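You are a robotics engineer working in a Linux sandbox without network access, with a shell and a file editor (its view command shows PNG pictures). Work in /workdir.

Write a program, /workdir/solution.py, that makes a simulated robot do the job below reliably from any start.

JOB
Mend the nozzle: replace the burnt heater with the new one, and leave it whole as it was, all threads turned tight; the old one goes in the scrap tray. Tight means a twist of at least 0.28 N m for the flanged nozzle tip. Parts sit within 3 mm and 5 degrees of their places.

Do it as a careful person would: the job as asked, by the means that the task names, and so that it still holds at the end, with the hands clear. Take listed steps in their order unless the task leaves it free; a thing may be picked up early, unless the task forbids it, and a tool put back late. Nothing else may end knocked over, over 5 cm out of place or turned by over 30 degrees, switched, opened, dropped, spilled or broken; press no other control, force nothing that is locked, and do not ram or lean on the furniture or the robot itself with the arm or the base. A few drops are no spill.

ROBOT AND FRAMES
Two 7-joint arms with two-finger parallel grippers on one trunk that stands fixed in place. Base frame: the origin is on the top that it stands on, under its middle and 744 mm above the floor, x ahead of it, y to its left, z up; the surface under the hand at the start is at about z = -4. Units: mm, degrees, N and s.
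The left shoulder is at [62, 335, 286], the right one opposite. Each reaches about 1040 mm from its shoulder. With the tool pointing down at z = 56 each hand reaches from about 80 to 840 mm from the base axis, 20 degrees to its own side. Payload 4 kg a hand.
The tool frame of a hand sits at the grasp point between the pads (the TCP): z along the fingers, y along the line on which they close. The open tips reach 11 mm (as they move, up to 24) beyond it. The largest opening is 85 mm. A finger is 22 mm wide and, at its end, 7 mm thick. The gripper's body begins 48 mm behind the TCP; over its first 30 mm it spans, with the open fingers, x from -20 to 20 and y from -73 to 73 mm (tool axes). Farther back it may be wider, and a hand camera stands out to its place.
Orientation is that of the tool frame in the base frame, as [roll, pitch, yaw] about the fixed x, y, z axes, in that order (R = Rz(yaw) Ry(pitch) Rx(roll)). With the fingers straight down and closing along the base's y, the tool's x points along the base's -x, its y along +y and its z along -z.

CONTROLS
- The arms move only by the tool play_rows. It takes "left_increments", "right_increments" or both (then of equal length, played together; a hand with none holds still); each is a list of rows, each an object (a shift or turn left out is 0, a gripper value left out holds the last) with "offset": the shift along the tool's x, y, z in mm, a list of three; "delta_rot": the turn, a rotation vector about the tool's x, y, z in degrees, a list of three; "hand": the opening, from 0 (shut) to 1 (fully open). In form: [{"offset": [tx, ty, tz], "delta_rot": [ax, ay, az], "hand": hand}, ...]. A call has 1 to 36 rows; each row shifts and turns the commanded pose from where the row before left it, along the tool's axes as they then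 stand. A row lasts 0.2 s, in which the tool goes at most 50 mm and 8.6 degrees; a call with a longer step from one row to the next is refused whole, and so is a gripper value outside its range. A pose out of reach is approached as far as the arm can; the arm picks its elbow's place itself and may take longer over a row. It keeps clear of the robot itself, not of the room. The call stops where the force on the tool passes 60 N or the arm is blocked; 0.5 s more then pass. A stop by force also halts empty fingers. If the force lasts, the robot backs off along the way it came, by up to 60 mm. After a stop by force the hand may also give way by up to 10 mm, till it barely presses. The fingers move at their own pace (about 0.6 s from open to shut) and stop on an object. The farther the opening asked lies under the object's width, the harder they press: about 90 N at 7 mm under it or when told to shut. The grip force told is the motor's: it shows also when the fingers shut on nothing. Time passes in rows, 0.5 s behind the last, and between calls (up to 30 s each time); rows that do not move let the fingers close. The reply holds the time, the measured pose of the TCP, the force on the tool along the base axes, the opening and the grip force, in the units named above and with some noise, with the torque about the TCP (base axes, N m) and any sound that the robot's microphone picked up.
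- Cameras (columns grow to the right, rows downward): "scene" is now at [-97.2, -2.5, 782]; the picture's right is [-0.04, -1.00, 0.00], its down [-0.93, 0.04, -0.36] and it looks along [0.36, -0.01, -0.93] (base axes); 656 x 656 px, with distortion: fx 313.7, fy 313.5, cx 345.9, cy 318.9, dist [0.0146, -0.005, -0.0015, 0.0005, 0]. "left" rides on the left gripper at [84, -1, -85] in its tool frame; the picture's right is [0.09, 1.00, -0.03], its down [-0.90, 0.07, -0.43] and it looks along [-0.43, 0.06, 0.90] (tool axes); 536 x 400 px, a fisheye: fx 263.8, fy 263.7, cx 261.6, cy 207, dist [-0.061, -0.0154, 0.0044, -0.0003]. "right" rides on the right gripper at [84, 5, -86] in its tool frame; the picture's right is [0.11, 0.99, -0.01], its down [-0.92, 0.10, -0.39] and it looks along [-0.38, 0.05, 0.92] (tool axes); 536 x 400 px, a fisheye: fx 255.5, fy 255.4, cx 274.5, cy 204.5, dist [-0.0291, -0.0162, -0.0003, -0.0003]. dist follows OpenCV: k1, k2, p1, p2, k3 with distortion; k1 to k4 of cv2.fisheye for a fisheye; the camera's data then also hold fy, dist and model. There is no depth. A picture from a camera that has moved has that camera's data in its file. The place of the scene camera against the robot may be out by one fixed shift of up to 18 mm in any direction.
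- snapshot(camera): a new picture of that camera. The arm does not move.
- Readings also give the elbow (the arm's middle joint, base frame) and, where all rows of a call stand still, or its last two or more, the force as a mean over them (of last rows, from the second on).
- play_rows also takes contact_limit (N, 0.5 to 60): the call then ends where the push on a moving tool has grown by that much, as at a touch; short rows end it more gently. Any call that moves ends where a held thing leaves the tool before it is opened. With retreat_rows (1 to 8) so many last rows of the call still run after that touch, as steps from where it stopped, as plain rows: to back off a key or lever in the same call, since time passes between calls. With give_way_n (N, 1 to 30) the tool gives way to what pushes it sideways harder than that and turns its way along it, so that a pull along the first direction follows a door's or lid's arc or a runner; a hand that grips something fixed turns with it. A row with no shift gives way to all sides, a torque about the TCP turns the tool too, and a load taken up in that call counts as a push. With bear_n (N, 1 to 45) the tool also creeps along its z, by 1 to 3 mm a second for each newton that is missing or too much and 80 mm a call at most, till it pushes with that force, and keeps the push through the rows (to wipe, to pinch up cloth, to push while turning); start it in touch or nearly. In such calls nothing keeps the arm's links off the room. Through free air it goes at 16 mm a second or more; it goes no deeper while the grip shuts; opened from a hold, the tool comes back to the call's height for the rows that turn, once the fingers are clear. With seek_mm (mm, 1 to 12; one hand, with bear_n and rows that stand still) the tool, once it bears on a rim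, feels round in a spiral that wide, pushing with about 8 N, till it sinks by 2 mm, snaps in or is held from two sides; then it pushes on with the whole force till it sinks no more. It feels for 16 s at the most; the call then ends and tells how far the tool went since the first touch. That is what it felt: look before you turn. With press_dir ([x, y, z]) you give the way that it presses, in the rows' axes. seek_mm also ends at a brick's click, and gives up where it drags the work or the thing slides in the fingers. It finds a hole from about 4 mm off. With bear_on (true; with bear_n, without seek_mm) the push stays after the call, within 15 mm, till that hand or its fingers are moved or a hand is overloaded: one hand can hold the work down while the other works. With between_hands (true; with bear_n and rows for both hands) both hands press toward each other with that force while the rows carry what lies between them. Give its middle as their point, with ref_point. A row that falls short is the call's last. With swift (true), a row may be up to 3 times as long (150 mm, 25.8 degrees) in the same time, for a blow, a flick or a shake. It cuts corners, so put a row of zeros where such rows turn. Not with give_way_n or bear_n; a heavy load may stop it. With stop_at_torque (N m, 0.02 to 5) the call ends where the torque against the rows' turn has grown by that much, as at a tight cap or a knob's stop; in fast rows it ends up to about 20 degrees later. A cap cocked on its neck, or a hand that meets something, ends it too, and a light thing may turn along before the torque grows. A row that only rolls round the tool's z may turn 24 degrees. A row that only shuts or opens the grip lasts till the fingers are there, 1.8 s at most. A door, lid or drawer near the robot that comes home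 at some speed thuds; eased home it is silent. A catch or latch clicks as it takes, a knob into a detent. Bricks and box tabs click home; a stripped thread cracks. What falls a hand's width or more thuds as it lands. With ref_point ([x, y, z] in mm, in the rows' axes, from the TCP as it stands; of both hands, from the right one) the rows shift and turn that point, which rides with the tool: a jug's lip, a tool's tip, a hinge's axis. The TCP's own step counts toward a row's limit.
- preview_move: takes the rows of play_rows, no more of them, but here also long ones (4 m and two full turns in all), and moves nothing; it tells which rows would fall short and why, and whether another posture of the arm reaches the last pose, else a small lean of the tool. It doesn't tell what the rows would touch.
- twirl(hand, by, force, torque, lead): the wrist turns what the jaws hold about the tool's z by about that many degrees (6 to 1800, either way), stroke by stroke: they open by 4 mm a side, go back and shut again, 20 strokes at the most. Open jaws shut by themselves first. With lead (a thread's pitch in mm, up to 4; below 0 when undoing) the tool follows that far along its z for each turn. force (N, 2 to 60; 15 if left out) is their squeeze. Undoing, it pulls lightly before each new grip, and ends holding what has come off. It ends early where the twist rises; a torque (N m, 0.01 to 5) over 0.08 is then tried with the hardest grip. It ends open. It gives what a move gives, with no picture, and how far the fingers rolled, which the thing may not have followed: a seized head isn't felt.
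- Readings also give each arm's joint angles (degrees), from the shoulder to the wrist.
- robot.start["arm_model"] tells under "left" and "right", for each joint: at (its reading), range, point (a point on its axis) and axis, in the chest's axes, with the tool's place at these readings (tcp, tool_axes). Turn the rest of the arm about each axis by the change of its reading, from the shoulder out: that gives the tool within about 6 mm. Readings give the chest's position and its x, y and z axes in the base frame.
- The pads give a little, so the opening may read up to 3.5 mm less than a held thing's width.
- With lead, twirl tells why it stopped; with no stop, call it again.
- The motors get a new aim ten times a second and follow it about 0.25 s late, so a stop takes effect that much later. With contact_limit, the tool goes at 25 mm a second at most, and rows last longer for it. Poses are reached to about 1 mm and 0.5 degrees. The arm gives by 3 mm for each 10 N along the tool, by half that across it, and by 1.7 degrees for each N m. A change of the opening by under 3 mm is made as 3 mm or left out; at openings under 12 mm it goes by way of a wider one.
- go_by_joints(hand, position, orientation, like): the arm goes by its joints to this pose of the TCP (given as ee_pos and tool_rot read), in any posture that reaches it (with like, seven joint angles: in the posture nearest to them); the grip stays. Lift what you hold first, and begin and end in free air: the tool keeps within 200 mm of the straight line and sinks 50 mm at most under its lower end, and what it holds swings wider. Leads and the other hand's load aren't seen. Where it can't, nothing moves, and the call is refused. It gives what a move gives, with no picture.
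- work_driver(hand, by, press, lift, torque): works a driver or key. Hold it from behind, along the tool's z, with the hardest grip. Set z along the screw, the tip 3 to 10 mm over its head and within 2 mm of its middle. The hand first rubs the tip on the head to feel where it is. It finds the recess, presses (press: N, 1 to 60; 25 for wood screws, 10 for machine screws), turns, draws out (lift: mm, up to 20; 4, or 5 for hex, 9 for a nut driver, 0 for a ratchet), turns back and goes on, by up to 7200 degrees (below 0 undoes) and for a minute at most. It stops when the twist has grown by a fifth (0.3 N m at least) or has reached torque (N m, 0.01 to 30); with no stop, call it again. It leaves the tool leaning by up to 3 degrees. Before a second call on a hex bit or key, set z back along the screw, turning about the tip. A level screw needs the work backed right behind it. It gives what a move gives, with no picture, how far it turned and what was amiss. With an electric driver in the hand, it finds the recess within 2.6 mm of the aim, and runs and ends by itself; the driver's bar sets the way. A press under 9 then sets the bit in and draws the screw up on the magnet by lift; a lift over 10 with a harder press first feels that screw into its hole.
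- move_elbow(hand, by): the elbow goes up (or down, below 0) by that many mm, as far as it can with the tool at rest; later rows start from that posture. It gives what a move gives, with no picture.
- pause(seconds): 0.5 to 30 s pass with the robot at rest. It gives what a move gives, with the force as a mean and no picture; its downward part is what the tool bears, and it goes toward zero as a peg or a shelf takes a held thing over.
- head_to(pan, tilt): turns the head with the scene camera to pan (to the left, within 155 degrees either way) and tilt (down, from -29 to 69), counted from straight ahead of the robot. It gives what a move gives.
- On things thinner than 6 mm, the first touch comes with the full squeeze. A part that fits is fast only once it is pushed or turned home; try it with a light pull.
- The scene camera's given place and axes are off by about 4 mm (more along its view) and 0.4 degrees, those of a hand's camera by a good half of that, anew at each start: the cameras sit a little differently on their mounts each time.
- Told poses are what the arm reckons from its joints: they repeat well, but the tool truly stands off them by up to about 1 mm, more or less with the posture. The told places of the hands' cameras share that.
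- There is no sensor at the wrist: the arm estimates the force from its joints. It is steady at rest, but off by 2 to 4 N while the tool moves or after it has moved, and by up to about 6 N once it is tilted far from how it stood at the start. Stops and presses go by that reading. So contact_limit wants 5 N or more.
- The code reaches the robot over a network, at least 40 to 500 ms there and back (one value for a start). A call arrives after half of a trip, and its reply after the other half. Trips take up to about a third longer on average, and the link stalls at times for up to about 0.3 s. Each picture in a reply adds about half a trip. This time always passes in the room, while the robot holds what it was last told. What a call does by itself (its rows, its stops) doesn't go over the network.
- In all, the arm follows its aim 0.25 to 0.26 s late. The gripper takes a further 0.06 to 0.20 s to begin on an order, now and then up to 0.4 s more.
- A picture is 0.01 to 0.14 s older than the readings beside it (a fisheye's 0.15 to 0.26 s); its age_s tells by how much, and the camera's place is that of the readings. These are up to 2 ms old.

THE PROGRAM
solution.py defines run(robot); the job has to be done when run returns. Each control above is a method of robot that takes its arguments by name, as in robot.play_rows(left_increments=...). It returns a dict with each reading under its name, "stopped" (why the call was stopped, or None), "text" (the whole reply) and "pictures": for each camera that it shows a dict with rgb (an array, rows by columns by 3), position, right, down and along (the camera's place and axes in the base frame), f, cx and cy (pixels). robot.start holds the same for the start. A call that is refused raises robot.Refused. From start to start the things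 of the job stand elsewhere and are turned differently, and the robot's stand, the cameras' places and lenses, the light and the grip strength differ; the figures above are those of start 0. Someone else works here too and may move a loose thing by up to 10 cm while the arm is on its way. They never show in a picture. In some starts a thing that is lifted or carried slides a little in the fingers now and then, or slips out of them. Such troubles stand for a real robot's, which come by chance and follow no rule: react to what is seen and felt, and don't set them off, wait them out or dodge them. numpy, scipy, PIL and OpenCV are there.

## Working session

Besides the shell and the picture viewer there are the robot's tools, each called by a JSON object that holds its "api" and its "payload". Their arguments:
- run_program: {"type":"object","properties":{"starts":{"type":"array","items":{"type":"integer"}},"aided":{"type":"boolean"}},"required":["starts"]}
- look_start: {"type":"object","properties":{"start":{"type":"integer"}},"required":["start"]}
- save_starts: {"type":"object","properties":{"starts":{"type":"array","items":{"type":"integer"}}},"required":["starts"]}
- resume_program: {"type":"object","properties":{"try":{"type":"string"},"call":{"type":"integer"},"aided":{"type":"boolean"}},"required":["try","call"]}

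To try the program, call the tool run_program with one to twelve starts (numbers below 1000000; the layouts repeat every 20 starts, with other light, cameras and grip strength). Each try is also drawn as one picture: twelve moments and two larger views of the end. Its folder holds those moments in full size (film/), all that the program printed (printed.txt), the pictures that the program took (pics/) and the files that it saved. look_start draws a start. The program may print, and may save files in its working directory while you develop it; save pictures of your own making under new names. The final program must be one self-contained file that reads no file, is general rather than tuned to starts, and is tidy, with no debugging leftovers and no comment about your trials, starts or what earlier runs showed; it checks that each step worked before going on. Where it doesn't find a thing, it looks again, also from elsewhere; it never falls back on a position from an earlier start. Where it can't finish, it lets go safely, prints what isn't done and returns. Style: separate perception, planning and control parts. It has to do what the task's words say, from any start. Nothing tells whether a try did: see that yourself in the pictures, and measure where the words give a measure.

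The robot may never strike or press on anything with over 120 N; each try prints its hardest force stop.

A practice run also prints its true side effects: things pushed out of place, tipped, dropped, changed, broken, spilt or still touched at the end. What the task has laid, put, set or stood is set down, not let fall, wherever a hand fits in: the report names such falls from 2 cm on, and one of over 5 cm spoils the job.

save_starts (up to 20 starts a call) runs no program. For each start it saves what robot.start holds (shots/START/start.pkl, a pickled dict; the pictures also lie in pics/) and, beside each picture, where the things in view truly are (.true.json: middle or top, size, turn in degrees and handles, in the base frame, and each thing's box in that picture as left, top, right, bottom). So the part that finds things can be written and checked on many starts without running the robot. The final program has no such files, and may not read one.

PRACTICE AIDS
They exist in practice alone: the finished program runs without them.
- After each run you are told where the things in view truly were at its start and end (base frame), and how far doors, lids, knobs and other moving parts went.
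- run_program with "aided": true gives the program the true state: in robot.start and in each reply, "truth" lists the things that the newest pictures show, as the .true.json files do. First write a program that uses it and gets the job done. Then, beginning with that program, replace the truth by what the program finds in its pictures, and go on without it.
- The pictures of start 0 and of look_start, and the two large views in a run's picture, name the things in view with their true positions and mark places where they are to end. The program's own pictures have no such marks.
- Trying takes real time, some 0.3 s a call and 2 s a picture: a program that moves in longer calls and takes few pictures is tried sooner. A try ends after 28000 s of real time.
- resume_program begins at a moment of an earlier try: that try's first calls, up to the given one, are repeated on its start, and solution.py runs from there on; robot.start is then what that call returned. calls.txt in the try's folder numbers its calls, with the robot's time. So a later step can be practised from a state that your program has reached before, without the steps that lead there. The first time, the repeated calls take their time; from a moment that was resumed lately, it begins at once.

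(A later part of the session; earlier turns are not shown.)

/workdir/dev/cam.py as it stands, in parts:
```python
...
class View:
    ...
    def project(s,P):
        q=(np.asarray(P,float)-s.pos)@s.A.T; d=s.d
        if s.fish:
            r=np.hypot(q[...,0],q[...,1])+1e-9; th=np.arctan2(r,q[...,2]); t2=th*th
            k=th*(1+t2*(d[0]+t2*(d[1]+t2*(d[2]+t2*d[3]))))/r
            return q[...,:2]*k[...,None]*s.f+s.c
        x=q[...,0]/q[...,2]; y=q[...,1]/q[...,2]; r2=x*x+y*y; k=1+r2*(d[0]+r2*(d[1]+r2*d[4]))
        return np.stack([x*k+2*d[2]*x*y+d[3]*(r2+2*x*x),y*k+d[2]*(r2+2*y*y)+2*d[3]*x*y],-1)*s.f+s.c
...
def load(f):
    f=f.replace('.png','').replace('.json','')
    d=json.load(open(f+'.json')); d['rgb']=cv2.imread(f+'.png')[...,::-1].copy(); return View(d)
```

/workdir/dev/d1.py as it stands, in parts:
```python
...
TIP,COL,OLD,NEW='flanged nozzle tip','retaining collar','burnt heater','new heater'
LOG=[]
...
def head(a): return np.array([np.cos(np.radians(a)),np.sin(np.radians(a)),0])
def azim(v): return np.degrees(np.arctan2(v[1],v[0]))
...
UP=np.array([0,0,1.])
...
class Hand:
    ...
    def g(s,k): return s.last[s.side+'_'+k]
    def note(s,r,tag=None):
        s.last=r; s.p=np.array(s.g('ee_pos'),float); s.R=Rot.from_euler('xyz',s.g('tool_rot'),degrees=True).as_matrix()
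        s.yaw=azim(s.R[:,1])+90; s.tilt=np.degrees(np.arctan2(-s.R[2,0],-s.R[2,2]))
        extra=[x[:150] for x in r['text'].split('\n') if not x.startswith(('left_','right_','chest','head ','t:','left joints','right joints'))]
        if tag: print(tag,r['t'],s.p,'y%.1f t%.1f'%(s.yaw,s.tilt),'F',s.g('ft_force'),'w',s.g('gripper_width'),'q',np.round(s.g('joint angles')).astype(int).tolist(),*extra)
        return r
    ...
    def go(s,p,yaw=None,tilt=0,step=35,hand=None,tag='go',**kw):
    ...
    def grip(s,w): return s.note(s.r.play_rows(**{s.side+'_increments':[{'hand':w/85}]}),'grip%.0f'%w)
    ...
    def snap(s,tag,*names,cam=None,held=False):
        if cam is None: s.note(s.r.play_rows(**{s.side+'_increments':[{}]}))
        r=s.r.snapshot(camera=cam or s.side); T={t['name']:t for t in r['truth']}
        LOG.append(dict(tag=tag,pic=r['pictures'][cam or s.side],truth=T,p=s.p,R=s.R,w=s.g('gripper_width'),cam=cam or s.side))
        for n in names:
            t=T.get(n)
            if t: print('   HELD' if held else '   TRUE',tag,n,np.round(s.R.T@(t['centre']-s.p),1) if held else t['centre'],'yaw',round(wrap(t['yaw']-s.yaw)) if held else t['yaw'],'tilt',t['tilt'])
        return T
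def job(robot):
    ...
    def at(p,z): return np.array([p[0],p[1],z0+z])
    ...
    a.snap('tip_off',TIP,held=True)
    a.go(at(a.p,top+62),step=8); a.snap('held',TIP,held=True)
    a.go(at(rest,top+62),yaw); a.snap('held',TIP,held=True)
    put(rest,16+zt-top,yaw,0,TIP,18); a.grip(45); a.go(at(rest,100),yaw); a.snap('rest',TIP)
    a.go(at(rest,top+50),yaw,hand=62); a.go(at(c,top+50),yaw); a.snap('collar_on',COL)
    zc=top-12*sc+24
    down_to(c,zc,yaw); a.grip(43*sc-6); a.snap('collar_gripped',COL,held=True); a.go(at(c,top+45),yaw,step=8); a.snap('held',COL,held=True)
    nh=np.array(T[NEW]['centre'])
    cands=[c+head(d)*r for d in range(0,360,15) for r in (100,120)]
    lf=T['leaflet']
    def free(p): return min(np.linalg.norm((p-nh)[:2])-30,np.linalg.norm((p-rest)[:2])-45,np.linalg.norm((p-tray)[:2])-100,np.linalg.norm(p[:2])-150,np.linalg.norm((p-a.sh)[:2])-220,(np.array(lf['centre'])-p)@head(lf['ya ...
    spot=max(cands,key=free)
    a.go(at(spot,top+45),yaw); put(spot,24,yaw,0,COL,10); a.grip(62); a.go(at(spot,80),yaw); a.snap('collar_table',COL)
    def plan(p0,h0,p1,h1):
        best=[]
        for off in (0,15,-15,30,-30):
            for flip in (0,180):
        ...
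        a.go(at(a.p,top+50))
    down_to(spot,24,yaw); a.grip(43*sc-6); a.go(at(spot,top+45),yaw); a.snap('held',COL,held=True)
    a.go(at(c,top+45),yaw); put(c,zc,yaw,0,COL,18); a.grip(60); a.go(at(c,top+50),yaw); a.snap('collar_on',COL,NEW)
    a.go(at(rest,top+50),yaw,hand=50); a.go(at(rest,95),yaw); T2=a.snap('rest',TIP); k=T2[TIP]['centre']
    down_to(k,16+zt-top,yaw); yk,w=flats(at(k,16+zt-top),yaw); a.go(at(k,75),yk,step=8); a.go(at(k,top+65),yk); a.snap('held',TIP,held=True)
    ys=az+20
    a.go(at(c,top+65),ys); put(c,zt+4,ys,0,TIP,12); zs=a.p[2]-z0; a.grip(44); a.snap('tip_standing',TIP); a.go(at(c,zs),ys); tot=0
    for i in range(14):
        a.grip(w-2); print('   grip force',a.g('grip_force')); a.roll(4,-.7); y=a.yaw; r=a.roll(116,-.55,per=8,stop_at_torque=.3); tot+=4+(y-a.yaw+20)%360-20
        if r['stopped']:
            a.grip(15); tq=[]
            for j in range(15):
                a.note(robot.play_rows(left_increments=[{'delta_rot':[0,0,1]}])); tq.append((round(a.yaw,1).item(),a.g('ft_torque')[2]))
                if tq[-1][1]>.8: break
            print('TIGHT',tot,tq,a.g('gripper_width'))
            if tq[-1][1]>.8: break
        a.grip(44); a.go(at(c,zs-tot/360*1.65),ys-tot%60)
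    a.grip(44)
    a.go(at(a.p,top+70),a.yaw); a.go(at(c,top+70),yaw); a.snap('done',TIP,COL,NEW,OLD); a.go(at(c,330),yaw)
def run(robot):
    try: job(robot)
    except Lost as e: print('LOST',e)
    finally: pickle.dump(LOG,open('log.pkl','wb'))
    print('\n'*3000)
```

```bash
cd /workdir; cat > dev/held.py <<'EOF'
import sys,re
for d in sys.argv[1:]:
    print('==',d); last=None; line=''
    for l in open(d+'/printed.txt'):
        m=re.match(r'\s+HELD (\S+) (.*?) \[(.*)\] yaw (\S+) tilt (\S+)',l)
        if m:
            if m[2]!=last: 
                if line: print(line)
                line=m[2][:5]+':'; last=m[2]
            v=[float(x) for x in m[3].split()]
            line+=' (%.0f %.0f %.0f y%s t%s)'%(*v,m[4],m[5])
        if l.startswith('LOST'): line+=' LOST'
    print(line)
EOF
python3 dev/held.py runs/010_*;  grep -B3 -A3 "collar_gripped" runs/010_start0/printed.txt | cut -c1-110
```

```text
== runs/010_start0
flang: (-1 1 16 y-89 t0) (-1 -0 16 y-90 t0) (-2 -1 16 y-90 t1) (-1 0 17 y-90 t0) (-1 1 16 y-90 t0)
retai: (0 0 19 y90 t0) (0 1 18 y90 t1) (-0 1 23 y90 t0)
burnt: (-0 -1 13 y-90 t0) (-1 -1 13 y-90 t1) (-2 -0 13 y-90 t0) (-1 -0 13 y-90 t0)
new h: (3 0 12 y60 t0) (3 1 12 y60 t0) (3 1 12 y60 t0)
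retai: (0 0 18 y91 t0) (-0 1 17 y91 t0)
flang: (-0 1 16 y-90 t0) (-0 -1 16 y-90 t1)
== runs/010_start11
flang: (0 -0 17 y31 t0) (-1 -0 17 y-89 t0) (-0 -0 17 y-89 t1) (-1 -0 17 y-89 t1) (-1 0 16 y-89 t0)
retai: (0 -0 18 y90 t0) (0 -0 19 y90 t1) (1 0 18 y90 t0)
burnt: (2 0 12 y91 t0) (2 -1 12 y91 t0) (2 0 12 y91 t0) (2 0 12 y90 t0)
new h: (3 0 12 y90 t0) (2 0 12 y90 t0) (2 1 12 y90 t0)
retai: (1 0 19 y91 t1) (0 0 19 y91 t1)
flang: (1 -0 18 y-89 t0) (2 1 17 y-89 t0)
== runs/010_start14
flang: (0 1 15 y90 t0) (-1 0 15 y-150 t0) (-1 -0 16 y-150 t0) (-0 0 16 y-150 t0) (-1 -0 15 y-150 t0)
retai: (-0 0 18 y82 t0) (0 0 19 y82 t0) (-0 1 18 y82 t0)
burnt: (-1 -0 12 y-89 t0) (-1 -0 12 y-90 t0) (-1 0 11 y-90 t1) (-1 0 12 y-90 t0)
new h: (-2 1 12 y-60 t0) (-2 0 11 y-60 t0) LOST
== runs/010_start6
flang: (-0 0 17 y150 t0) (-0 -1 17 y150 t1) (-1 -0 17 y151 t1) (-1 1 18 y150 t0) (-1 -0 18 y150 t0)
retai: (0 0 19 y70 t0) (0 -0 19 y71 t0) (0 0 19 y70 t0)
burnt: (3 -0 12 y-90 t0) (2 -1 13 y-90 t1) (2 -0 12 y-90 t1) (1 -0 12 y-90 t1)
new h: (-2 -1 12 y-105 t0) (-2 -1 12 y-105 t0) (-1 -0 11 y-105 t0)
retai: (-1 -21 122 y70 t0) (-63 66 117 y71 t0)
flang: (0 -0 17 y151 t0) (-1 -0 17 y151 t0)
go[210, -49, 118] 181.7 [210.  -49.1 118.4] y185.2 t-0.2 F [-1.3, 0.9, -1.1] w 62.4 q [73, 28, 6, 110, -5, 43,
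go[210, -49, 103] 182.9 [209.9 -48.3 103. ] y185.2 t0.3 F [-1.8, 1.3, -1.2] w 62.4 q [73, 29, 6, 111, -4, 40, 
grip37 184.8 [210.1 -49.3 103.6] y185.2 t0.4 F [-2.3, -1.3, 1.1] w 43.2 q [73, 29, 6, 111, -4, 40, 111]
   HELD collar_gripped retaining collar [ 0.2  0.4 18.6] yaw 90 tilt 0
go[210, -49, 136] 188.1 [210.2 -49.  135.5] y184.7 t-0.1 F [-1.0, -0.6, -2.1] w 43.2 q [72, 26, 6, 108, -4, 46
   HELD held retaining collar [ 0.1  0.8 18.2] yaw 90 tilt 1
go[307, -23, 136] 190.9 [306.8 -22.4 136.5] y185.1 t-0.1 F [-0.2, 0.1, -2.9] w 43.2 q [60, 28, 7, 104, -5, 48,
```

```bash
cd /workdir; python3 - <<'EOF'
s=open('dev/d1.py').read()
s=s.replace("a.grip(w-2); print('   grip force',a.g('grip_force'));","a.grip(w-4);").replace("stop_at_torque=.3","stop_at_torque=.5")
s=s.replace("tq.append((round(a.yaw,1).item(),a.g('ft_torque')[2]))","tq.append((round(a.yaw,1).item(),a.g('ft_torque')[2],[t['yaw'] for t in robot.snapshot(camera='left')['truth'] if t['name']==TIP][0]))")
s=s.replace("a.grip(44); a.go(at(c,zs-tot/360*1.65),ys-tot%60)","ye=a.yaw; a.grip(44); a.go(at(c,zs-tot/360*1.65),ys+(ye-ys+30)%60-30)")
s=s.replace("for r in (100,120)]","for r in (110,130,150)]")
s=s.replace("def free(p): return min(","def free(p): return min(90,np.linalg.norm(np.maximum(0,[abs((p-c)@head(psi))-65,abs((p-c)@head(psi+90))-44])),")
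s=s.replace("    except Lost as e: print('LOST',e)","""    except Lost as e:
        print('LOST',e); a=Hand(robot,'left'); a.note(robot.pause(seconds=1)); a.go(a.p*[1,1,0]+UP*250,hand=85)
        T={**LOG[-1]['truth'],**a.snap('fallen_high',HELD[-1])}
        if HELD[-1] in T:
            p=np.array(T[HELD[-1]]['centre']); az=azim(p-a.sh)
            for rel,z in ((-120,150),(-120,110),(0,110),(120,110)): a.go(p*[1,1,0]+UP*z,az+rel); a.snap('fallen',HELD[-1])
            a.go(a.p*[1,1,0]+UP*250)""")
s=s.replace("LOG=[]","LOG=[];HELD=[]").replace("        for n in names:\n","        if held: HELD.append(names[0])\n        LOG[-1]['name']=names[0] if names else None\n        for n in names:\n")
open('dev/d1.py','w').write(s)
open('dev/lib1.py','w').write(s[:s.index('def job')])
EOF
cp dev/d1.py solution.py
```

```text
(no output)
```

{"api": "run_program", "payload": {"starts": [1,2,3,4,5,7,8,10,12,13,15,18], "aided": true}}

```text
start 1: the program ran to its end; ended at 286 s after 192 calls; force stops 0; side effects: none; picture: runs/011_start1/film.png
truly, at the start (base frame, mm): new heater middle [385.0, 252.0, 10.0], turned -53.0 degrees; retaining collar middle [434.0, 177.0, 77.0], turned -165.0 degrees; flanged nozzle tip middle [434.0, 177.0, 95.0], turned 50.0 degrees; burnt heater middle [433.0, 179.0, 52.0], turned -165.0 degrees; scrap tray top [563.0, 293.0, -4.0], turned -141.0 degrees; leaflet middle [406.0, -115.0, 123.0], turned -147.0 degrees; scrap tray middle [563.0, 293.0, 8.0], turned -141.0 degrees
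truly, at the end (base frame, mm): new heater middle [417.0, 248.0, 10.0], turned 80.0 degrees; retaining collar middle [309.0, 211.0, -3.0], turned -163.0 degrees; flanged nozzle tip middle [328.0, 87.0, 19.0], turned -62.0 degrees; burnt heater middle [563.0, 296.0, 15.0], turned -165.0 degrees; scrap tray top [563.0, 293.0, -4.0], turned -141.0 degrees; scrap tray middle [563.0, 293.0, 8.0], turned -141.0 degrees; leaflet middle [406.0, -115.0, 123.0], turned -147.0 degrees

start 2: the program ran to its end; ended at 207 s after 136 calls; force stops 0; side effects: none; picture: runs/011_start2/film.png
truly, at the start (base frame, mm): new heater middle [152.0, -161.0, 14.0], turned -5.0 degrees; retaining collar middle [186.0, -19.0, 83.0], turned -80.0 degrees; flanged nozzle tip middle [186.0, -19.0, 101.0], turned 82.0 degrees; burnt heater middle [183.0, -20.0, 57.0], turned -80.0 degrees; scrap tray top [176.0, 140.0, -2.0], turned -79.0 degrees; leaflet middle [452.0, -41.0, 125.0], turned -83.0 degrees; water bottle middle [256.0, -288.0, 95.0], turned -44.0 degrees; clogged filter cartridge middle [369.0, -452.0, 59.0], turned 100.0 degrees; oil can middle [628.0, -430.0, 87.0], turned -2.0 degrees; scrap tray middle [176.0, 140.0, 8.0], turned -79.0 degrees
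truly, at the end (base frame, mm): new heater middle [152.0, -161.0, 14.0], turned -5.0 degrees; retaining collar middle [186.0, -20.0, 83.0], turned -81.0 degrees; flanged nozzle tip middle [267.0, -133.0, 22.0], turned 100.0 degrees; burnt heater middle [183.0, -20.0, 57.0], turned -80.0 degrees; scrap tray top [176.0, 140.0, -2.0], turned -79.0 degrees; scrap tray middle [176.0, 140.0, 8.0], turned -79.0 degrees; leaflet middle [452.0, -41.0, 125.0], turned -83.0 degrees; water bottle middle [256.0, -288.0, 95.0], turned -44.0 degrees

start 3: the program ran to its end; ended at 183 s after 143 calls; force stops 0; side effects: none; picture: runs/011_start3/film.png
truly, at the start (base frame, mm): new heater middle [216.0, -213.0, 14.0], turned 168.0 degrees; retaining collar middle [233.0, -94.0, 85.0], turned -82.0 degrees; flanged nozzle tip middle [233.0, -94.0, 103.0], turned -82.0 degrees; burnt heater middle [230.0, -94.0, 58.0], turned -82.0 degrees; scrap tray top [189.0, 70.0, -3.0], turned -78.0 degrees; steel flask middle [442.0, -479.0, 114.0], turned -153.0 degrees; leaflet middle [513.0, -38.0, 134.0], turned -97.0 degrees; clogged filter cartridge middle [496.0, 329.0, 58.0], turned 9.0 degrees
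truly, at the end (base frame, mm): new heater middle [216.0, -213.0, 14.0], turned 168.0 degrees; retaining collar middle [233.0, -94.0, 85.0], turned -83.0 degrees; flanged nozzle tip middle [310.0, -210.0, 22.0], turned 158.0 degrees; burnt heater middle [230.0, -95.0, 58.0], turned -82.0 degrees; scrap tray top [189.0, 70.0, -3.0], turned -78.0 degrees; scrap tray middle [189.0, 70.0, 8.0], turned -78.0 degrees; leaflet middle [513.0, -38.0, 134.0], turned -97.0 degrees; steel flask middle [442.0, -479.0, 114.0], turned -153.0 degrees

start 4: the program ran to its end; ended at 411 s after 293 calls; force stops 0; side effects: none; picture: runs/011_start4/film.png
truly, at the start (base frame, mm): new heater middle [271.0, -176.0, 17.0], turned 174.0 degrees; retaining collar middle [255.0, -41.0, 84.0], turned -83.0 degrees; flanged nozzle tip middle [255.0, -41.0, 103.0], turned -129.0 degrees; burnt heater middle [252.0, -41.0, 59.0], turned -83.0 degrees; scrap tray top [287.0, 194.0, 1.0], turned -95.0 degrees; masterbatch jar middle [407.0, -351.0, 70.0], turned 17.0 degrees; leaflet middle [534.0, 22.0, 125.0], turned -95.0 degrees; scrap tray middle [287.0, 194.0, 12.0], turned -95.0 degrees; steel flask middle [401.0, 465.0, 118.0], turned 78.0 degrees
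truly, at the end (base frame, mm): new heater middle [252.0, -41.0, 59.0], turned -82.0 degrees; retaining collar middle [255.0, -41.0, 84.0], turned -84.0 degrees; flanged nozzle tip middle [255.0, -41.0, 102.0], turned -62.0 degrees; burnt heater middle [284.0, 193.0, 20.0], turned -83.0 degrees; scrap tray top [287.0, 194.0, 1.0], turned -95.0 degrees; leaflet middle [534.0, 22.0, 125.0], turned -95.0 degrees; scrap tray middle [287.0, 194.0, 12.0], turned -95.0 degrees; masterbatch jar middle [407.0, -351.0, 70.0], turned 17.0 degrees

start 5: the program ran to its end; ended at 313 s after 200 calls; force stops 0; side effects: none; picture: runs/011_start5/film.png
truly, at the start (base frame, mm): new heater middle [582.0, 79.0, 18.0], turned -117.0 degrees; retaining collar middle [528.0, 1.0, 84.0], turned 171.0 degrees; flanged nozzle tip middle [528.0, 1.0, 101.0], turned 171.0 degrees; burnt heater middle [528.0, 3.0, 59.0], turned 171.0 degrees; scrap tray top [729.0, 43.0, 3.0], turned 162.0 degrees; leaflet middle [447.0, -214.0, 135.0], turned 172.0 degrees; scrap tray middle [729.0, 43.0, 14.0], turned 162.0 degrees
truly, at the end (base frame, mm): new heater middle [611.0, 106.0, 17.0], turned 144.0 degrees; retaining collar middle [489.0, 146.0, 5.0], turned 171.0 degrees; flanged nozzle tip middle [395.0, -39.0, 27.0], turned -75.0 degrees; burnt heater middle [729.0, 46.0, 22.0], turned -159.0 degrees; scrap tray top [729.0, 43.0, 3.0], turned 162.0 degrees; scrap tray middle [729.0, 43.0, 14.0], turned 162.0 degrees; leaflet middle [447.0, -214.0, 135.0], turned 172.0 degrees

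start 7: the program ran to its end; ended at 409 s after 294 calls; force stops 0; side effects: none; picture: runs/011_start7/film.png
truly, at the start (base frame, mm): new heater middle [81.0, -154.0, 17.0], turned -129.0 degrees; retaining collar middle [241.0, 26.0, 86.0], turned -96.0 degrees; flanged nozzle tip middle [241.0, 26.0, 104.0], turned -96.0 degrees; burnt heater middle [238.0, 26.0, 60.0], turned -96.0 degrees; scrap tray top [256.0, 197.0, 1.0], turned -94.0 degrees; leaflet middle [480.0, -47.0, 121.0], turned -104.0 degrees; scrap tray middle [256.0, 197.0, 12.0], turned -94.0 degrees; water bottle middle [558.0, -378.0, 98.0], turned -78.0 degrees
truly, at the end (base frame, mm): new heater middle [238.0, 26.0, 60.0], turned -96.0 degrees; retaining collar middle [241.0, 26.0, 86.0], turned -96.0 degrees; flanged nozzle tip middle [241.0, 26.0, 104.0], turned 42.0 degrees; burnt heater middle [252.0, 198.0, 21.0], turned -96.0 degrees; scrap tray top [256.0, 197.0, 1.0], turned -94.0 degrees; leaflet middle [480.0, -47.0, 121.0], turned -104.0 degrees; scrap tray middle [256.0, 197.0, 12.0], turned -94.0 degrees

start 8: the program ran to its end; ended at 478 s after 287 calls; force stops 0; side effects: none; picture: runs/011_start8/film.png
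truly, at the start (base frame, mm): new heater middle [74.0, -182.0, 16.0], turned -29.0 degrees; retaining collar middle [234.0, -33.0, 85.0], turned -80.0 degrees; flanged nozzle tip middle [234.0, -33.0, 104.0], turned 164.0 degrees; burnt heater middle [231.0, -33.0, 59.0], turned -80.0 degrees; scrap tray top [221.0, 235.0, 1.0], turned -93.0 degrees; leaflet middle [487.0, 72.0, 132.0], turned -77.0 degrees; steel flask middle [537.0, 447.0, 117.0], turned 113.0 degrees; scrap tray middle [221.0, 235.0, 12.0], turned -93.0 degrees
truly, at the end (base frame, mm): new heater middle [231.0, -33.0, 59.0], turned -80.0 degrees; retaining collar middle [234.0, -33.0, 85.0], turned -75.0 degrees; flanged nozzle tip middle [234.0, -33.0, 102.0], turned -49.0 degrees; burnt heater middle [219.0, 235.0, 20.0], turned -95.0 degrees; scrap tray top [221.0, 235.0, 1.0], turned -93.0 degrees; leaflet middle [487.0, 72.0, 132.0], turned -77.0 degrees; scrap tray middle [221.0, 235.0, 12.0], turned -93.0 degrees

start 10: the program ran to its end; ended at 447 s after 283 calls; force stops 0; side effects: none; picture: runs/011_start10/film.png
truly, at the start (base frame, mm): new heater middle [520.0, -6.0, 18.0], turned -76.0 degrees; retaining collar middle [452.0, -107.0, 87.0], turned -4.0 degrees; flanged nozzle tip middle [452.0, -107.0, 105.0], turned -4.0 degrees; burnt heater middle [451.0, -110.0, 61.0], turned -4.0 degrees; scrap tray top [275.0, -213.0, 1.0], turned -12.0 degrees; water bottle middle [387.0, 10.0, 98.0], turned -3.0 degrees; leaflet middle [469.0, 224.0, 124.0], turned 8.0 degrees; scrap tray middle [275.0, -213.0, 12.0], turned -12.0 degrees
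truly, at the end (base frame, mm): new heater middle [452.0, -110.0, 61.0], turned -4.0 degrees; retaining collar middle [452.0, -107.0, 87.0], turned -4.0 degrees; flanged nozzle tip middle [452.0, -107.0, 105.0], turned 24.0 degrees; burnt heater middle [274.0, -216.0, 21.0], turned -5.0 degrees; scrap tray top [275.0, -213.0, 2.0], turned -12.0 degrees; water bottle middle [387.0, 10.0, 98.0], turned -3.0 degrees; scrap tray middle [275.0, -213.0, 12.0], turned -12.0 degrees; leaflet middle [469.0, 224.0, 124.0], turned 8.0 degrees

start 12: the program ran to its end; ended at 475 s after 327 calls; force stops 0; side effects: none; picture: runs/011_start12/film.png
truly, at the start (base frame, mm): new heater middle [127.0, -79.0, 20.0], turned -108.0 degrees; retaining collar middle [225.0, -42.0, 93.0], turned -90.0 degrees; flanged nozzle tip middle [225.0, -42.0, 112.0], turned -90.0 degrees; burnt heater middle [222.0, -42.0, 66.0], turned -90.0 degrees; scrap tray top [214.0, 171.0, 4.0], turned -93.0 degrees; leaflet middle [514.0, -85.0, 142.0], turned -81.0 degrees; mould cleaner spray middle [561.0, -476.0, 135.0], turned -104.0 degrees; scrap tray middle [214.0, 171.0, 16.0], turned -93.0 degrees
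truly, at the end (base frame, mm): new heater middle [222.0, -42.0, 66.0], turned -90.0 degrees; retaining collar middle [225.0, -43.0, 93.0], turned -91.0 degrees; flanged nozzle tip middle [225.0, -42.0, 112.0], turned -77.0 degrees; burnt heater middle [212.0, 171.0, 25.0], turned -90.0 degrees; scrap tray top [214.0, 171.0, 4.0], turned -93.0 degrees; leaflet middle [514.0, -85.0, 142.0], turned -81.0 degrees; scrap tray middle [214.0, 171.0, 16.0], turned -93.0 degrees

start 13: the program ran to its end; ended at 227 s after 163 calls; force stops 0; side effects: none; picture: runs/011_start13/film.png
truly, at the start (base frame, mm): new heater middle [81.0, -134.0, 11.0], turned 80.0 degrees; retaining collar middle [237.0, -138.0, 76.0], turned -90.0 degrees; flanged nozzle tip middle [237.0, -138.0, 93.0], turned -90.0 degrees; burnt heater middle [235.0, -138.0, 52.0], turned -90.0 degrees; scrap tray top [199.0, 49.0, -4.0], turned -75.0 degrees; mould cleaner spray middle [385.0, -539.0, 127.0], turned 140.0 degrees; leaflet middle [485.0, -181.0, 122.0], turned -95.0 degrees
truly, at the end (base frame, mm): new heater middle [81.0, -134.0, 11.0], turned 80.0 degrees; retaining collar middle [144.0, -226.0, -3.0], turned -95.0 degrees; flanged nozzle tip middle [297.0, -263.0, 19.0], turned 32.0 degrees; burnt heater middle [235.0, -138.0, 52.0], turned -90.0 degrees; scrap tray top [199.0, 49.0, -4.0], turned -75.0 degrees; scrap tray middle [199.0, 49.0, 7.0], turned -75.0 degrees; leaflet middle [485.0, -181.0, 122.0], turned -95.0 degrees; mould cleaner spray middle [385.0, -539.0, 127.0], turned 140.0 degrees

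start 15: the program ran to its end; ended at 476 s after 306 calls; force stops 0; side effects: noz tip was turned back after it was tightened; picture: runs/011_start15/film.png
truly, at the start (base frame, mm): new heater middle [211.0, -289.0, 16.0], turned -47.0 degrees; retaining collar middle [247.0, -38.0, 92.0], turned -79.0 degrees; flanged nozzle tip middle [247.0, -38.0, 113.0], turned -131.0 degrees; burnt heater middle [245.0, -39.0, 64.0], turned -79.0 degrees; scrap tray top [253.0, 168.0, -1.0], turned -87.0 degrees; leaflet middle [467.0, 72.0, 128.0], turned -80.0 degrees; scrap tray middle [253.0, 168.0, 9.0], turned -87.0 degrees
truly, at the end (base frame, mm): new heater middle [245.0, -39.0, 64.0], turned -80.0 degrees; retaining collar middle [247.0, -38.0, 92.0], turned -74.0 degrees; flanged nozzle tip middle [247.0, -38.0, 115.0], turned 40.0 degrees; burnt heater middle [250.0, 167.0, 20.0], turned -78.0 degrees; scrap tray top [253.0, 168.0, -1.0], turned -87.0 degrees; leaflet middle [467.0, 72.0, 128.0], turned -80.0 degrees; scrap tray middle [253.0, 168.0, 9.0], turned -87.0 degrees

start 18: the program ran to its end; ended at 516 s after 314 calls; force stops 0; side effects: none; picture: runs/011_start18/film.png
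truly, at the start (base frame, mm): new heater middle [355.0, -222.0, 13.0], turned -56.0 degrees; retaining collar middle [211.0, -66.0, 80.0], turned -91.0 degrees; flanged nozzle tip middle [211.0, -66.0, 98.0], turned -26.0 degrees; burnt heater middle [208.0, -66.0, 55.0], turned -91.0 degrees; scrap tray top [218.0, 140.0, -2.0], turned -90.0 degrees; mould cleaner spray middle [528.0, -366.0, 129.0], turned 172.0 degrees; leaflet middle [498.0, 52.0, 129.0], turned -84.0 degrees; steel flask middle [328.0, 383.0, 114.0], turned -85.0 degrees
truly, at the end (base frame, mm): new heater middle [208.0, -66.0, 55.0], turned -92.0 degrees; retaining collar middle [211.0, -66.0, 80.0], turned -91.0 degrees; flanged nozzle tip middle [211.0, -66.0, 98.0], turned -32.0 degrees; burnt heater middle [216.0, 139.0, 17.0], turned -90.0 degrees; scrap tray top [218.0, 140.0, -2.0], turned -90.0 degrees; scrap tray middle [218.0, 140.0, 10.0], turned -90.0 degrees; leaflet middle [498.0, 52.0, 129.0], turned -84.0 degrees
```

```bash
cd /workdir; cat > dev/held.py <<'EOF'
import sys,re
for d in sys.argv[1:]:
    print('==',d[5:],end=' '); last=None; prev=None
    for l in open(d+'/printed.txt'):
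        m=re.match(r'\s+HELD (\S+) (.*?) \[(.*)\] yaw (\S+) tilt (\S+)',l)
        if m:
            v=[float(x) for x in m[3].split()]+[float(m[4]),float(m[5])]
            if m[2]==last and m[1]!='tip_off' and max(abs(a-b) for a,b in zip(v,prev))>2.1: print('\n   SLIDE',m[2][:5],m[1],prev,v,end='')
            last=m[2]; prev=v
        if l.startswith('LOST'): print('\n   LOST',last,l[35:80].strip(),end='')
        if 'fallen_high' in l or l.startswith('SEEK'): print('\n   ',l[:30],l[30:][-60:].strip(),end='')
        if l.startswith('UNSCR'): print(l.strip(),end=' ')
        if l.startswith('TIGHT'): print('\n   ',re.sub(r'(\d+)\.\d{4,}',r'\1',l.strip()).replace(', ',' ').replace('.0)',')')[:260],end='')
    print()
EOF
python3 dev/held.py runs/011_*
```

```text
== 011_start1 UNSCREWED 7 loose 215.0 
   LOST new heater the held thing left the tool; the commanded p
       TRUE fallen_high new heater [417.0, 248.0, 10.0] yaw 80.0 tilt 0
== 011_start10 UNSCREWED 8 loose 0.0 
    TIGHT 938 [(234.4 0.28 24) (233.8 0.74 24) (233.1 0.82 24)] 26.9
== 011_start12 UNSCREWED 8 loose 0.0 
    TIGHT 1162 [(232.3 0.39 -68) (231.5 0.2 -69) (230.6 0.47 -70) (229.7 0.49 -70) (228.7 0.49 -71) (227.7 0.45 -71) (226.6 0.5 -72) (225.7 0.54 -72) (224.7 0.62 -72) (223.9 0.48 -72) (223.0 0.57 -73) (222.0 0.29 -73) (220.7 0.49 -73) (219.8 0.33 -73) (218.8 0.62 
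    TIGHT 1190 [(-47.5 0.16 -77) (-48.1 0.94 -77)] 27.9
== 011_start13 UNSCREWED 11 loose 0.0 
   SLIDE flang held_low [-1.2, 0.1, 17.8, -150.0, 0.0] [-0.9, 0.4, 22.4, -150.0, 0.0]
    SEEK 192.6 [ 295.3 -262.6   42 the left tool went since the first touch: [-2.0, 1.0, 0.2]
   LOST retaining collar the held thing left the tool; the commanded p
       TRUE fallen_high retaining  collar [144.0, -226.0, -3.0] yaw -95.0 tilt 0
== 011_start15 UNSCREWED 8 loose 308.0 
   SLIDE retai held_low [0.6, 0.6, 17.8, 92.0, 0.0] [1.3, 1.3, 21.8, 94.0, 0.0]
    SEEK 279.6 [248.2 -38.9 112.9] the left tool went since the first touch: [0.4, 0.0, -0.5]
== 011_start18 UNSCREWED 10 loose 65.0 
    TIGHT 1213 [(-59.3 0.56 -29) (-59.8 0.0 -29) (-60.6 0.48 -30) (-61.5 0.41 -31) (-62.3 0.39 -31) (-63.2 0.95 -32)] 26.4
== 011_start2 UNSCREWED 7 loose 162.0 
   SLIDE flang held [0.4, -0.2, 16.5, -89.0, 1.0] [0.4, 0.1, 20.3, -90.0, 0.0]
   LOST retaining collar the held thing left the tool; the commanded p
       TRUE fallen_high retaining  collar [186.0, -20.0, 83.0] yaw -81.0 tilt 0
== 011_start3 UNSCREWED 9 loose 0.0 
   LOST retaining collar the held thing left the tool; the commanded p
       TRUE fallen_high retaining  collar [233.0, -94.0, 85.0] yaw -83.0 tilt 0
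== 011_start4 UNSCREWED 8 loose 314.0 
    TIGHT 1251 [(267.4 0.7 -62) (266.7 0.92 -62)] 26.4
== 011_start5 UNSCREWED 9 loose 0.0 
   SLIDE burnt held_low [4.4, 0.0, 11.1, 91.0, 0.0] [5.4, -0.4, 11.0, 90.0, 3.0]
   LOST new heater the held thing left the tool; the commanded p
       TRUE fallen_high new heater [611.0, 106.0, 17.0] yaw 144.0 tilt 90
== 011_start7 UNSCREWED 9 loose 0.0 
    TIGHT 970 [(-48.7 0.54 43) (-49.6 0.82 42)] 27.3
== 011_start8 UNSCREWED 7 loose 244.0 
    TIGHT 1055 [(222.4 0.36 -48) (222.0 0.71 -48) (221.4 0.72 -48) (220.7 0.99 -49)] 26.4
```

```bash
cd /workdir; f(){ sed 's/ q \[[^]]*\]//; s/stopped in row \([0-9]*\) (left hand): the force.*/TOUCH/; s/retaining //; s/(left hand): the held.*//' | cut -c1-150; }; for i in 1 2 3 5 13; do grep -B2 -m1 "left the tool" runs/011_start$i/printed.txt | f; echo; done; tac runs/011_start15/printed.txt | grep -v '^$' | grep -m1 -B200 held_low | tac | grep -E "roll116|HELD|TRUE|PUT" | f | cut -c1-90;  grep -A1 "roll116" runs/011_start15/printed.txt | grep Tz | tr -d '\n'
```

```text
grip30 257.3 [387.5 253.2  21.7] y216.8 t0.1 F [0.8, 1.1, 1.0] w 36.7
   HELD new_gripped new heater [ 3.3 -0.3 11.7] yaw 90 tilt 0
go[387, 254, 137] 259.8 [387.3 253.2 137. ] y216.8 t-0.0 F [0.2, 1.2, -0.2] w 29.9 stopped in row 4 

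grip37 176.1 [186.6 -19.2 101.2] y190.3 t0.1 F [0.1, 0.5, 0.3] w 43.3
   HELD collar_gripped collar [ 0.6  0.3 18.2] yaw 90 tilt 0
go[186, -19, 134] 178.9 [186.5 -18.7 127.8] y189.8 t0.1 F [0.9, 1.1, -1.9] w 37.7 stopped in row 5 

grip39 156.6 [233.2 -94.1 103. ] y187.9 t-0.1 F [1.2, -0.2, 1.3] w 44.4
   HELD collar_gripped collar [ 0.2  0.1 18. ] yaw 90 tilt 0
go[233, -94, 136] 159.2 [233.4 -94.3 136. ] y187.9 t-0.1 F [3.2, 1.3, -0.4] w 38.3 stopped in row 5 

grip29 277.0 [584.7  78.2  29.5] y-27.2 t0.2 F [-3.2, -2.2, -2.1] w 36.3
   HELD new_gripped new heater [-2.7  0.5 11.5] yaw -90 tilt 0
go[584, 78, 144] 280.1 [583.9  77.7 142.6] y-26.8 t-0.3 F [-1.6, -1.1, -1.5] w 27.3 stopped in row 4 

go[237, -138, 127] 206.3 [ 236.6 -137.7  126.9] y180.8 t-0.1 F [-2.0, 0.6, -0.6] w 41.2
   HELD held collar [-0.4  0.5 18.3] yaw 89 tilt 1
go[131, -244, 127] 209.1 [ 151.1 -223.9  127.4] y180.3 t-0.1 F [-1.4, 1.3, 1.0] w 34.4 left hand out of reach, approached as far as the arm can: row 5

   HELD held_low flanged nozzle tip [-1.   0.1 16.3] yaw 150 tilt 0
PUT[247, -38, 127] 303.2 [247.6 -39.2 133.5] y-43.2 t0.1 F [1.1, -1.3, -0.9] w 29.1 TOUCH
   TRUE put flanged nozzle tip [247.0, -38.0, 117.0] yaw 107.0 tilt 0
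   TRUE tip_standing flanged nozzle tip [247.0, -38.0, 117.0] yaw 107.0 tilt 0
roll116 313.1 [248.9 -38.5 133.2] y196.8 t0.4 F [4.8, -2.1, -1.0] w 29.1
roll116 324.4 [251.3 -38.3 132.1] y197.4 t0.7 F [12.6, -2.5, -2.7] w 29.1
roll116 335.9 [254.3 -37.  131.8] y198.1 t0.6 F [23.6, -1.1, -1.4] w 29.1
roll116 347.9 [252.1 -37.4 132.5] y198.7 t0.8 F [31.7, 1.9, -2.2] w 29.1
roll116 358.7 [248.4 -39.1 130.4] y198.9 t-0.0 F [0.3, -2.0, -1.4] w 29.1
roll116 369.5 [248.5 -38.9 130.1] y199.1 t0.2 F [-1.7, -3.6, -0.7] w 29.1
roll116 380.8 [248.7 -38.9 128.6] y198.9 t0.3 F [0.0, -2.7, -2.1] w 29.1
roll116 392.5 [248.6 -39.  128.2] y198.6 t0.2 F [1.0, -3.1, -1.9] w 29.1
roll116 404.0 [250.5 -38.  127.8] y199.3 t0.5 F [7.2, -2.6, -2.0] w 29.1
roll116 415.1 [253.5 -37.  127.6] y200.0 t0.5 F [20.4, -1.7, -0.6] w 29.1
roll116 426.2 [254.8 -36.4 128. ] y200.7 t0.6 F [32.7, 3.9, -3.0] w 29.1
roll116 437.9 [221.  -37.1 126.3] y199.3 t-2.2 F [-10.9, 2.5, -1.1] w 26.5
roll116 449.7 [242.6 -41.  128.3] y199.0 t-0.6 F [-20.2, 0.8, 4.2] w 29.1
roll116 461.1 [243.  -40.7 128.3] y199.2 t-0.5 F [-24.2, -3.1, 11.9] w 29.1
   TRUE done flanged nozzle tip [247.0, -38.0, 115.0] yaw 40.0 tilt 0
   TRUE done collar [247.0, -38.0, 92.0] yaw -74.0 tilt 0
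   TRUE done new heater [245.0, -39.0, 64.0] yaw -80.0 tilt 0
   TRUE done burnt heater [250.0, 167.0, 20.0] yaw -78.0 tilt 0
   Tz -0.21   Tz -0.04   Tz 0.08   Tz -0.03   Tz 0.0   Tz -0.1   Tz -0.05   Tz -0.02   Tz 0.08   Tz 0.1   Tz 0.01   Tz 0.06   Tz -0.02   Tz 0.01
```

```bash
cd /workdir; cat > dev/data.py <<'EOF'
import sys,pickle,glob,cv2,numpy as np
sys.path.insert(0,'/workdir/dev')
TIP,COL,OLD,NEW='flanged nozzle tip','retaining collar','burnt heater','new heater'
def logs(pat='01[01]_*'):
    for d in sorted(glob.glob('/workdir/runs/'+pat)):
        try: L=pickle.load(open(d+'/log.pkl','rb'))
        except FileNotFoundError: continue
        yield d.split('/')[-1].replace('start',''),L
def crop(v,P,mm,size,label='',pts=None):
    uv=v.project(np.array(P,float)); r=mm*v.f[0]/np.linalg.norm(np.array(P)-v.pos); k=size/2/r
    M=np.array([[k,0,size/2-k*uv[0]],[0,k,size/2-k*uv[1]]])
    im=cv2.warpAffine(v.rgb[...,::-1].copy(),M,(size,size),flags=cv2.INTER_CUBIC)
    if pts is not None:
        for q in np.asarray(pts).reshape(-1,2)@M[:,:2].T+M[:,2]: cv2.circle(im,(int(q[0]*8),int(q[1]*8)),7,(255,0,255),-1,cv2.LINE_AA,3)
    for j,t in enumerate(label.split('\n')): cv2.putText(im,t,(2,11+12*j),0,.38,(0,255,255),1)
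    return im
def sheet(ims,cols,out='/workdir/v/a.png'):
    ims=list(ims)
    while len(ims)%cols: ims.append(np.zeros_like(ims[0]))
    cv2.imwrite(out,np.vstack([np.hstack(ims[i:i+cols]) for i in range(0,len(ims),cols)]))
EOF
python3 - <<'EOF'
import sys; sys.path.insert(0,'dev')
from data import *; from cam import View
ims=[];im2=[]
for n,L in logs():
    for l in L:
        if l['tag']=='fallen' and l['name']==NEW and l['p'][2]<130 or (l['tag']=='stopped' and n=='010_14' and l['cam']=='left'):
            t=l['truth'][NEW]; ims.append(crop(View(l['pic']),t['centre'],45,280,f"{n} {t['yaw']} {t['tilt']}"))
        if l['tag'] in('tip_standing',) and len(im2)<4:
            t=l['truth'][TIP]; im2.append(crop(View(l['pic']),t['centre'],35,280,n))
sheet(ims+im2,6)
EOF
```

```text
(no output)
```

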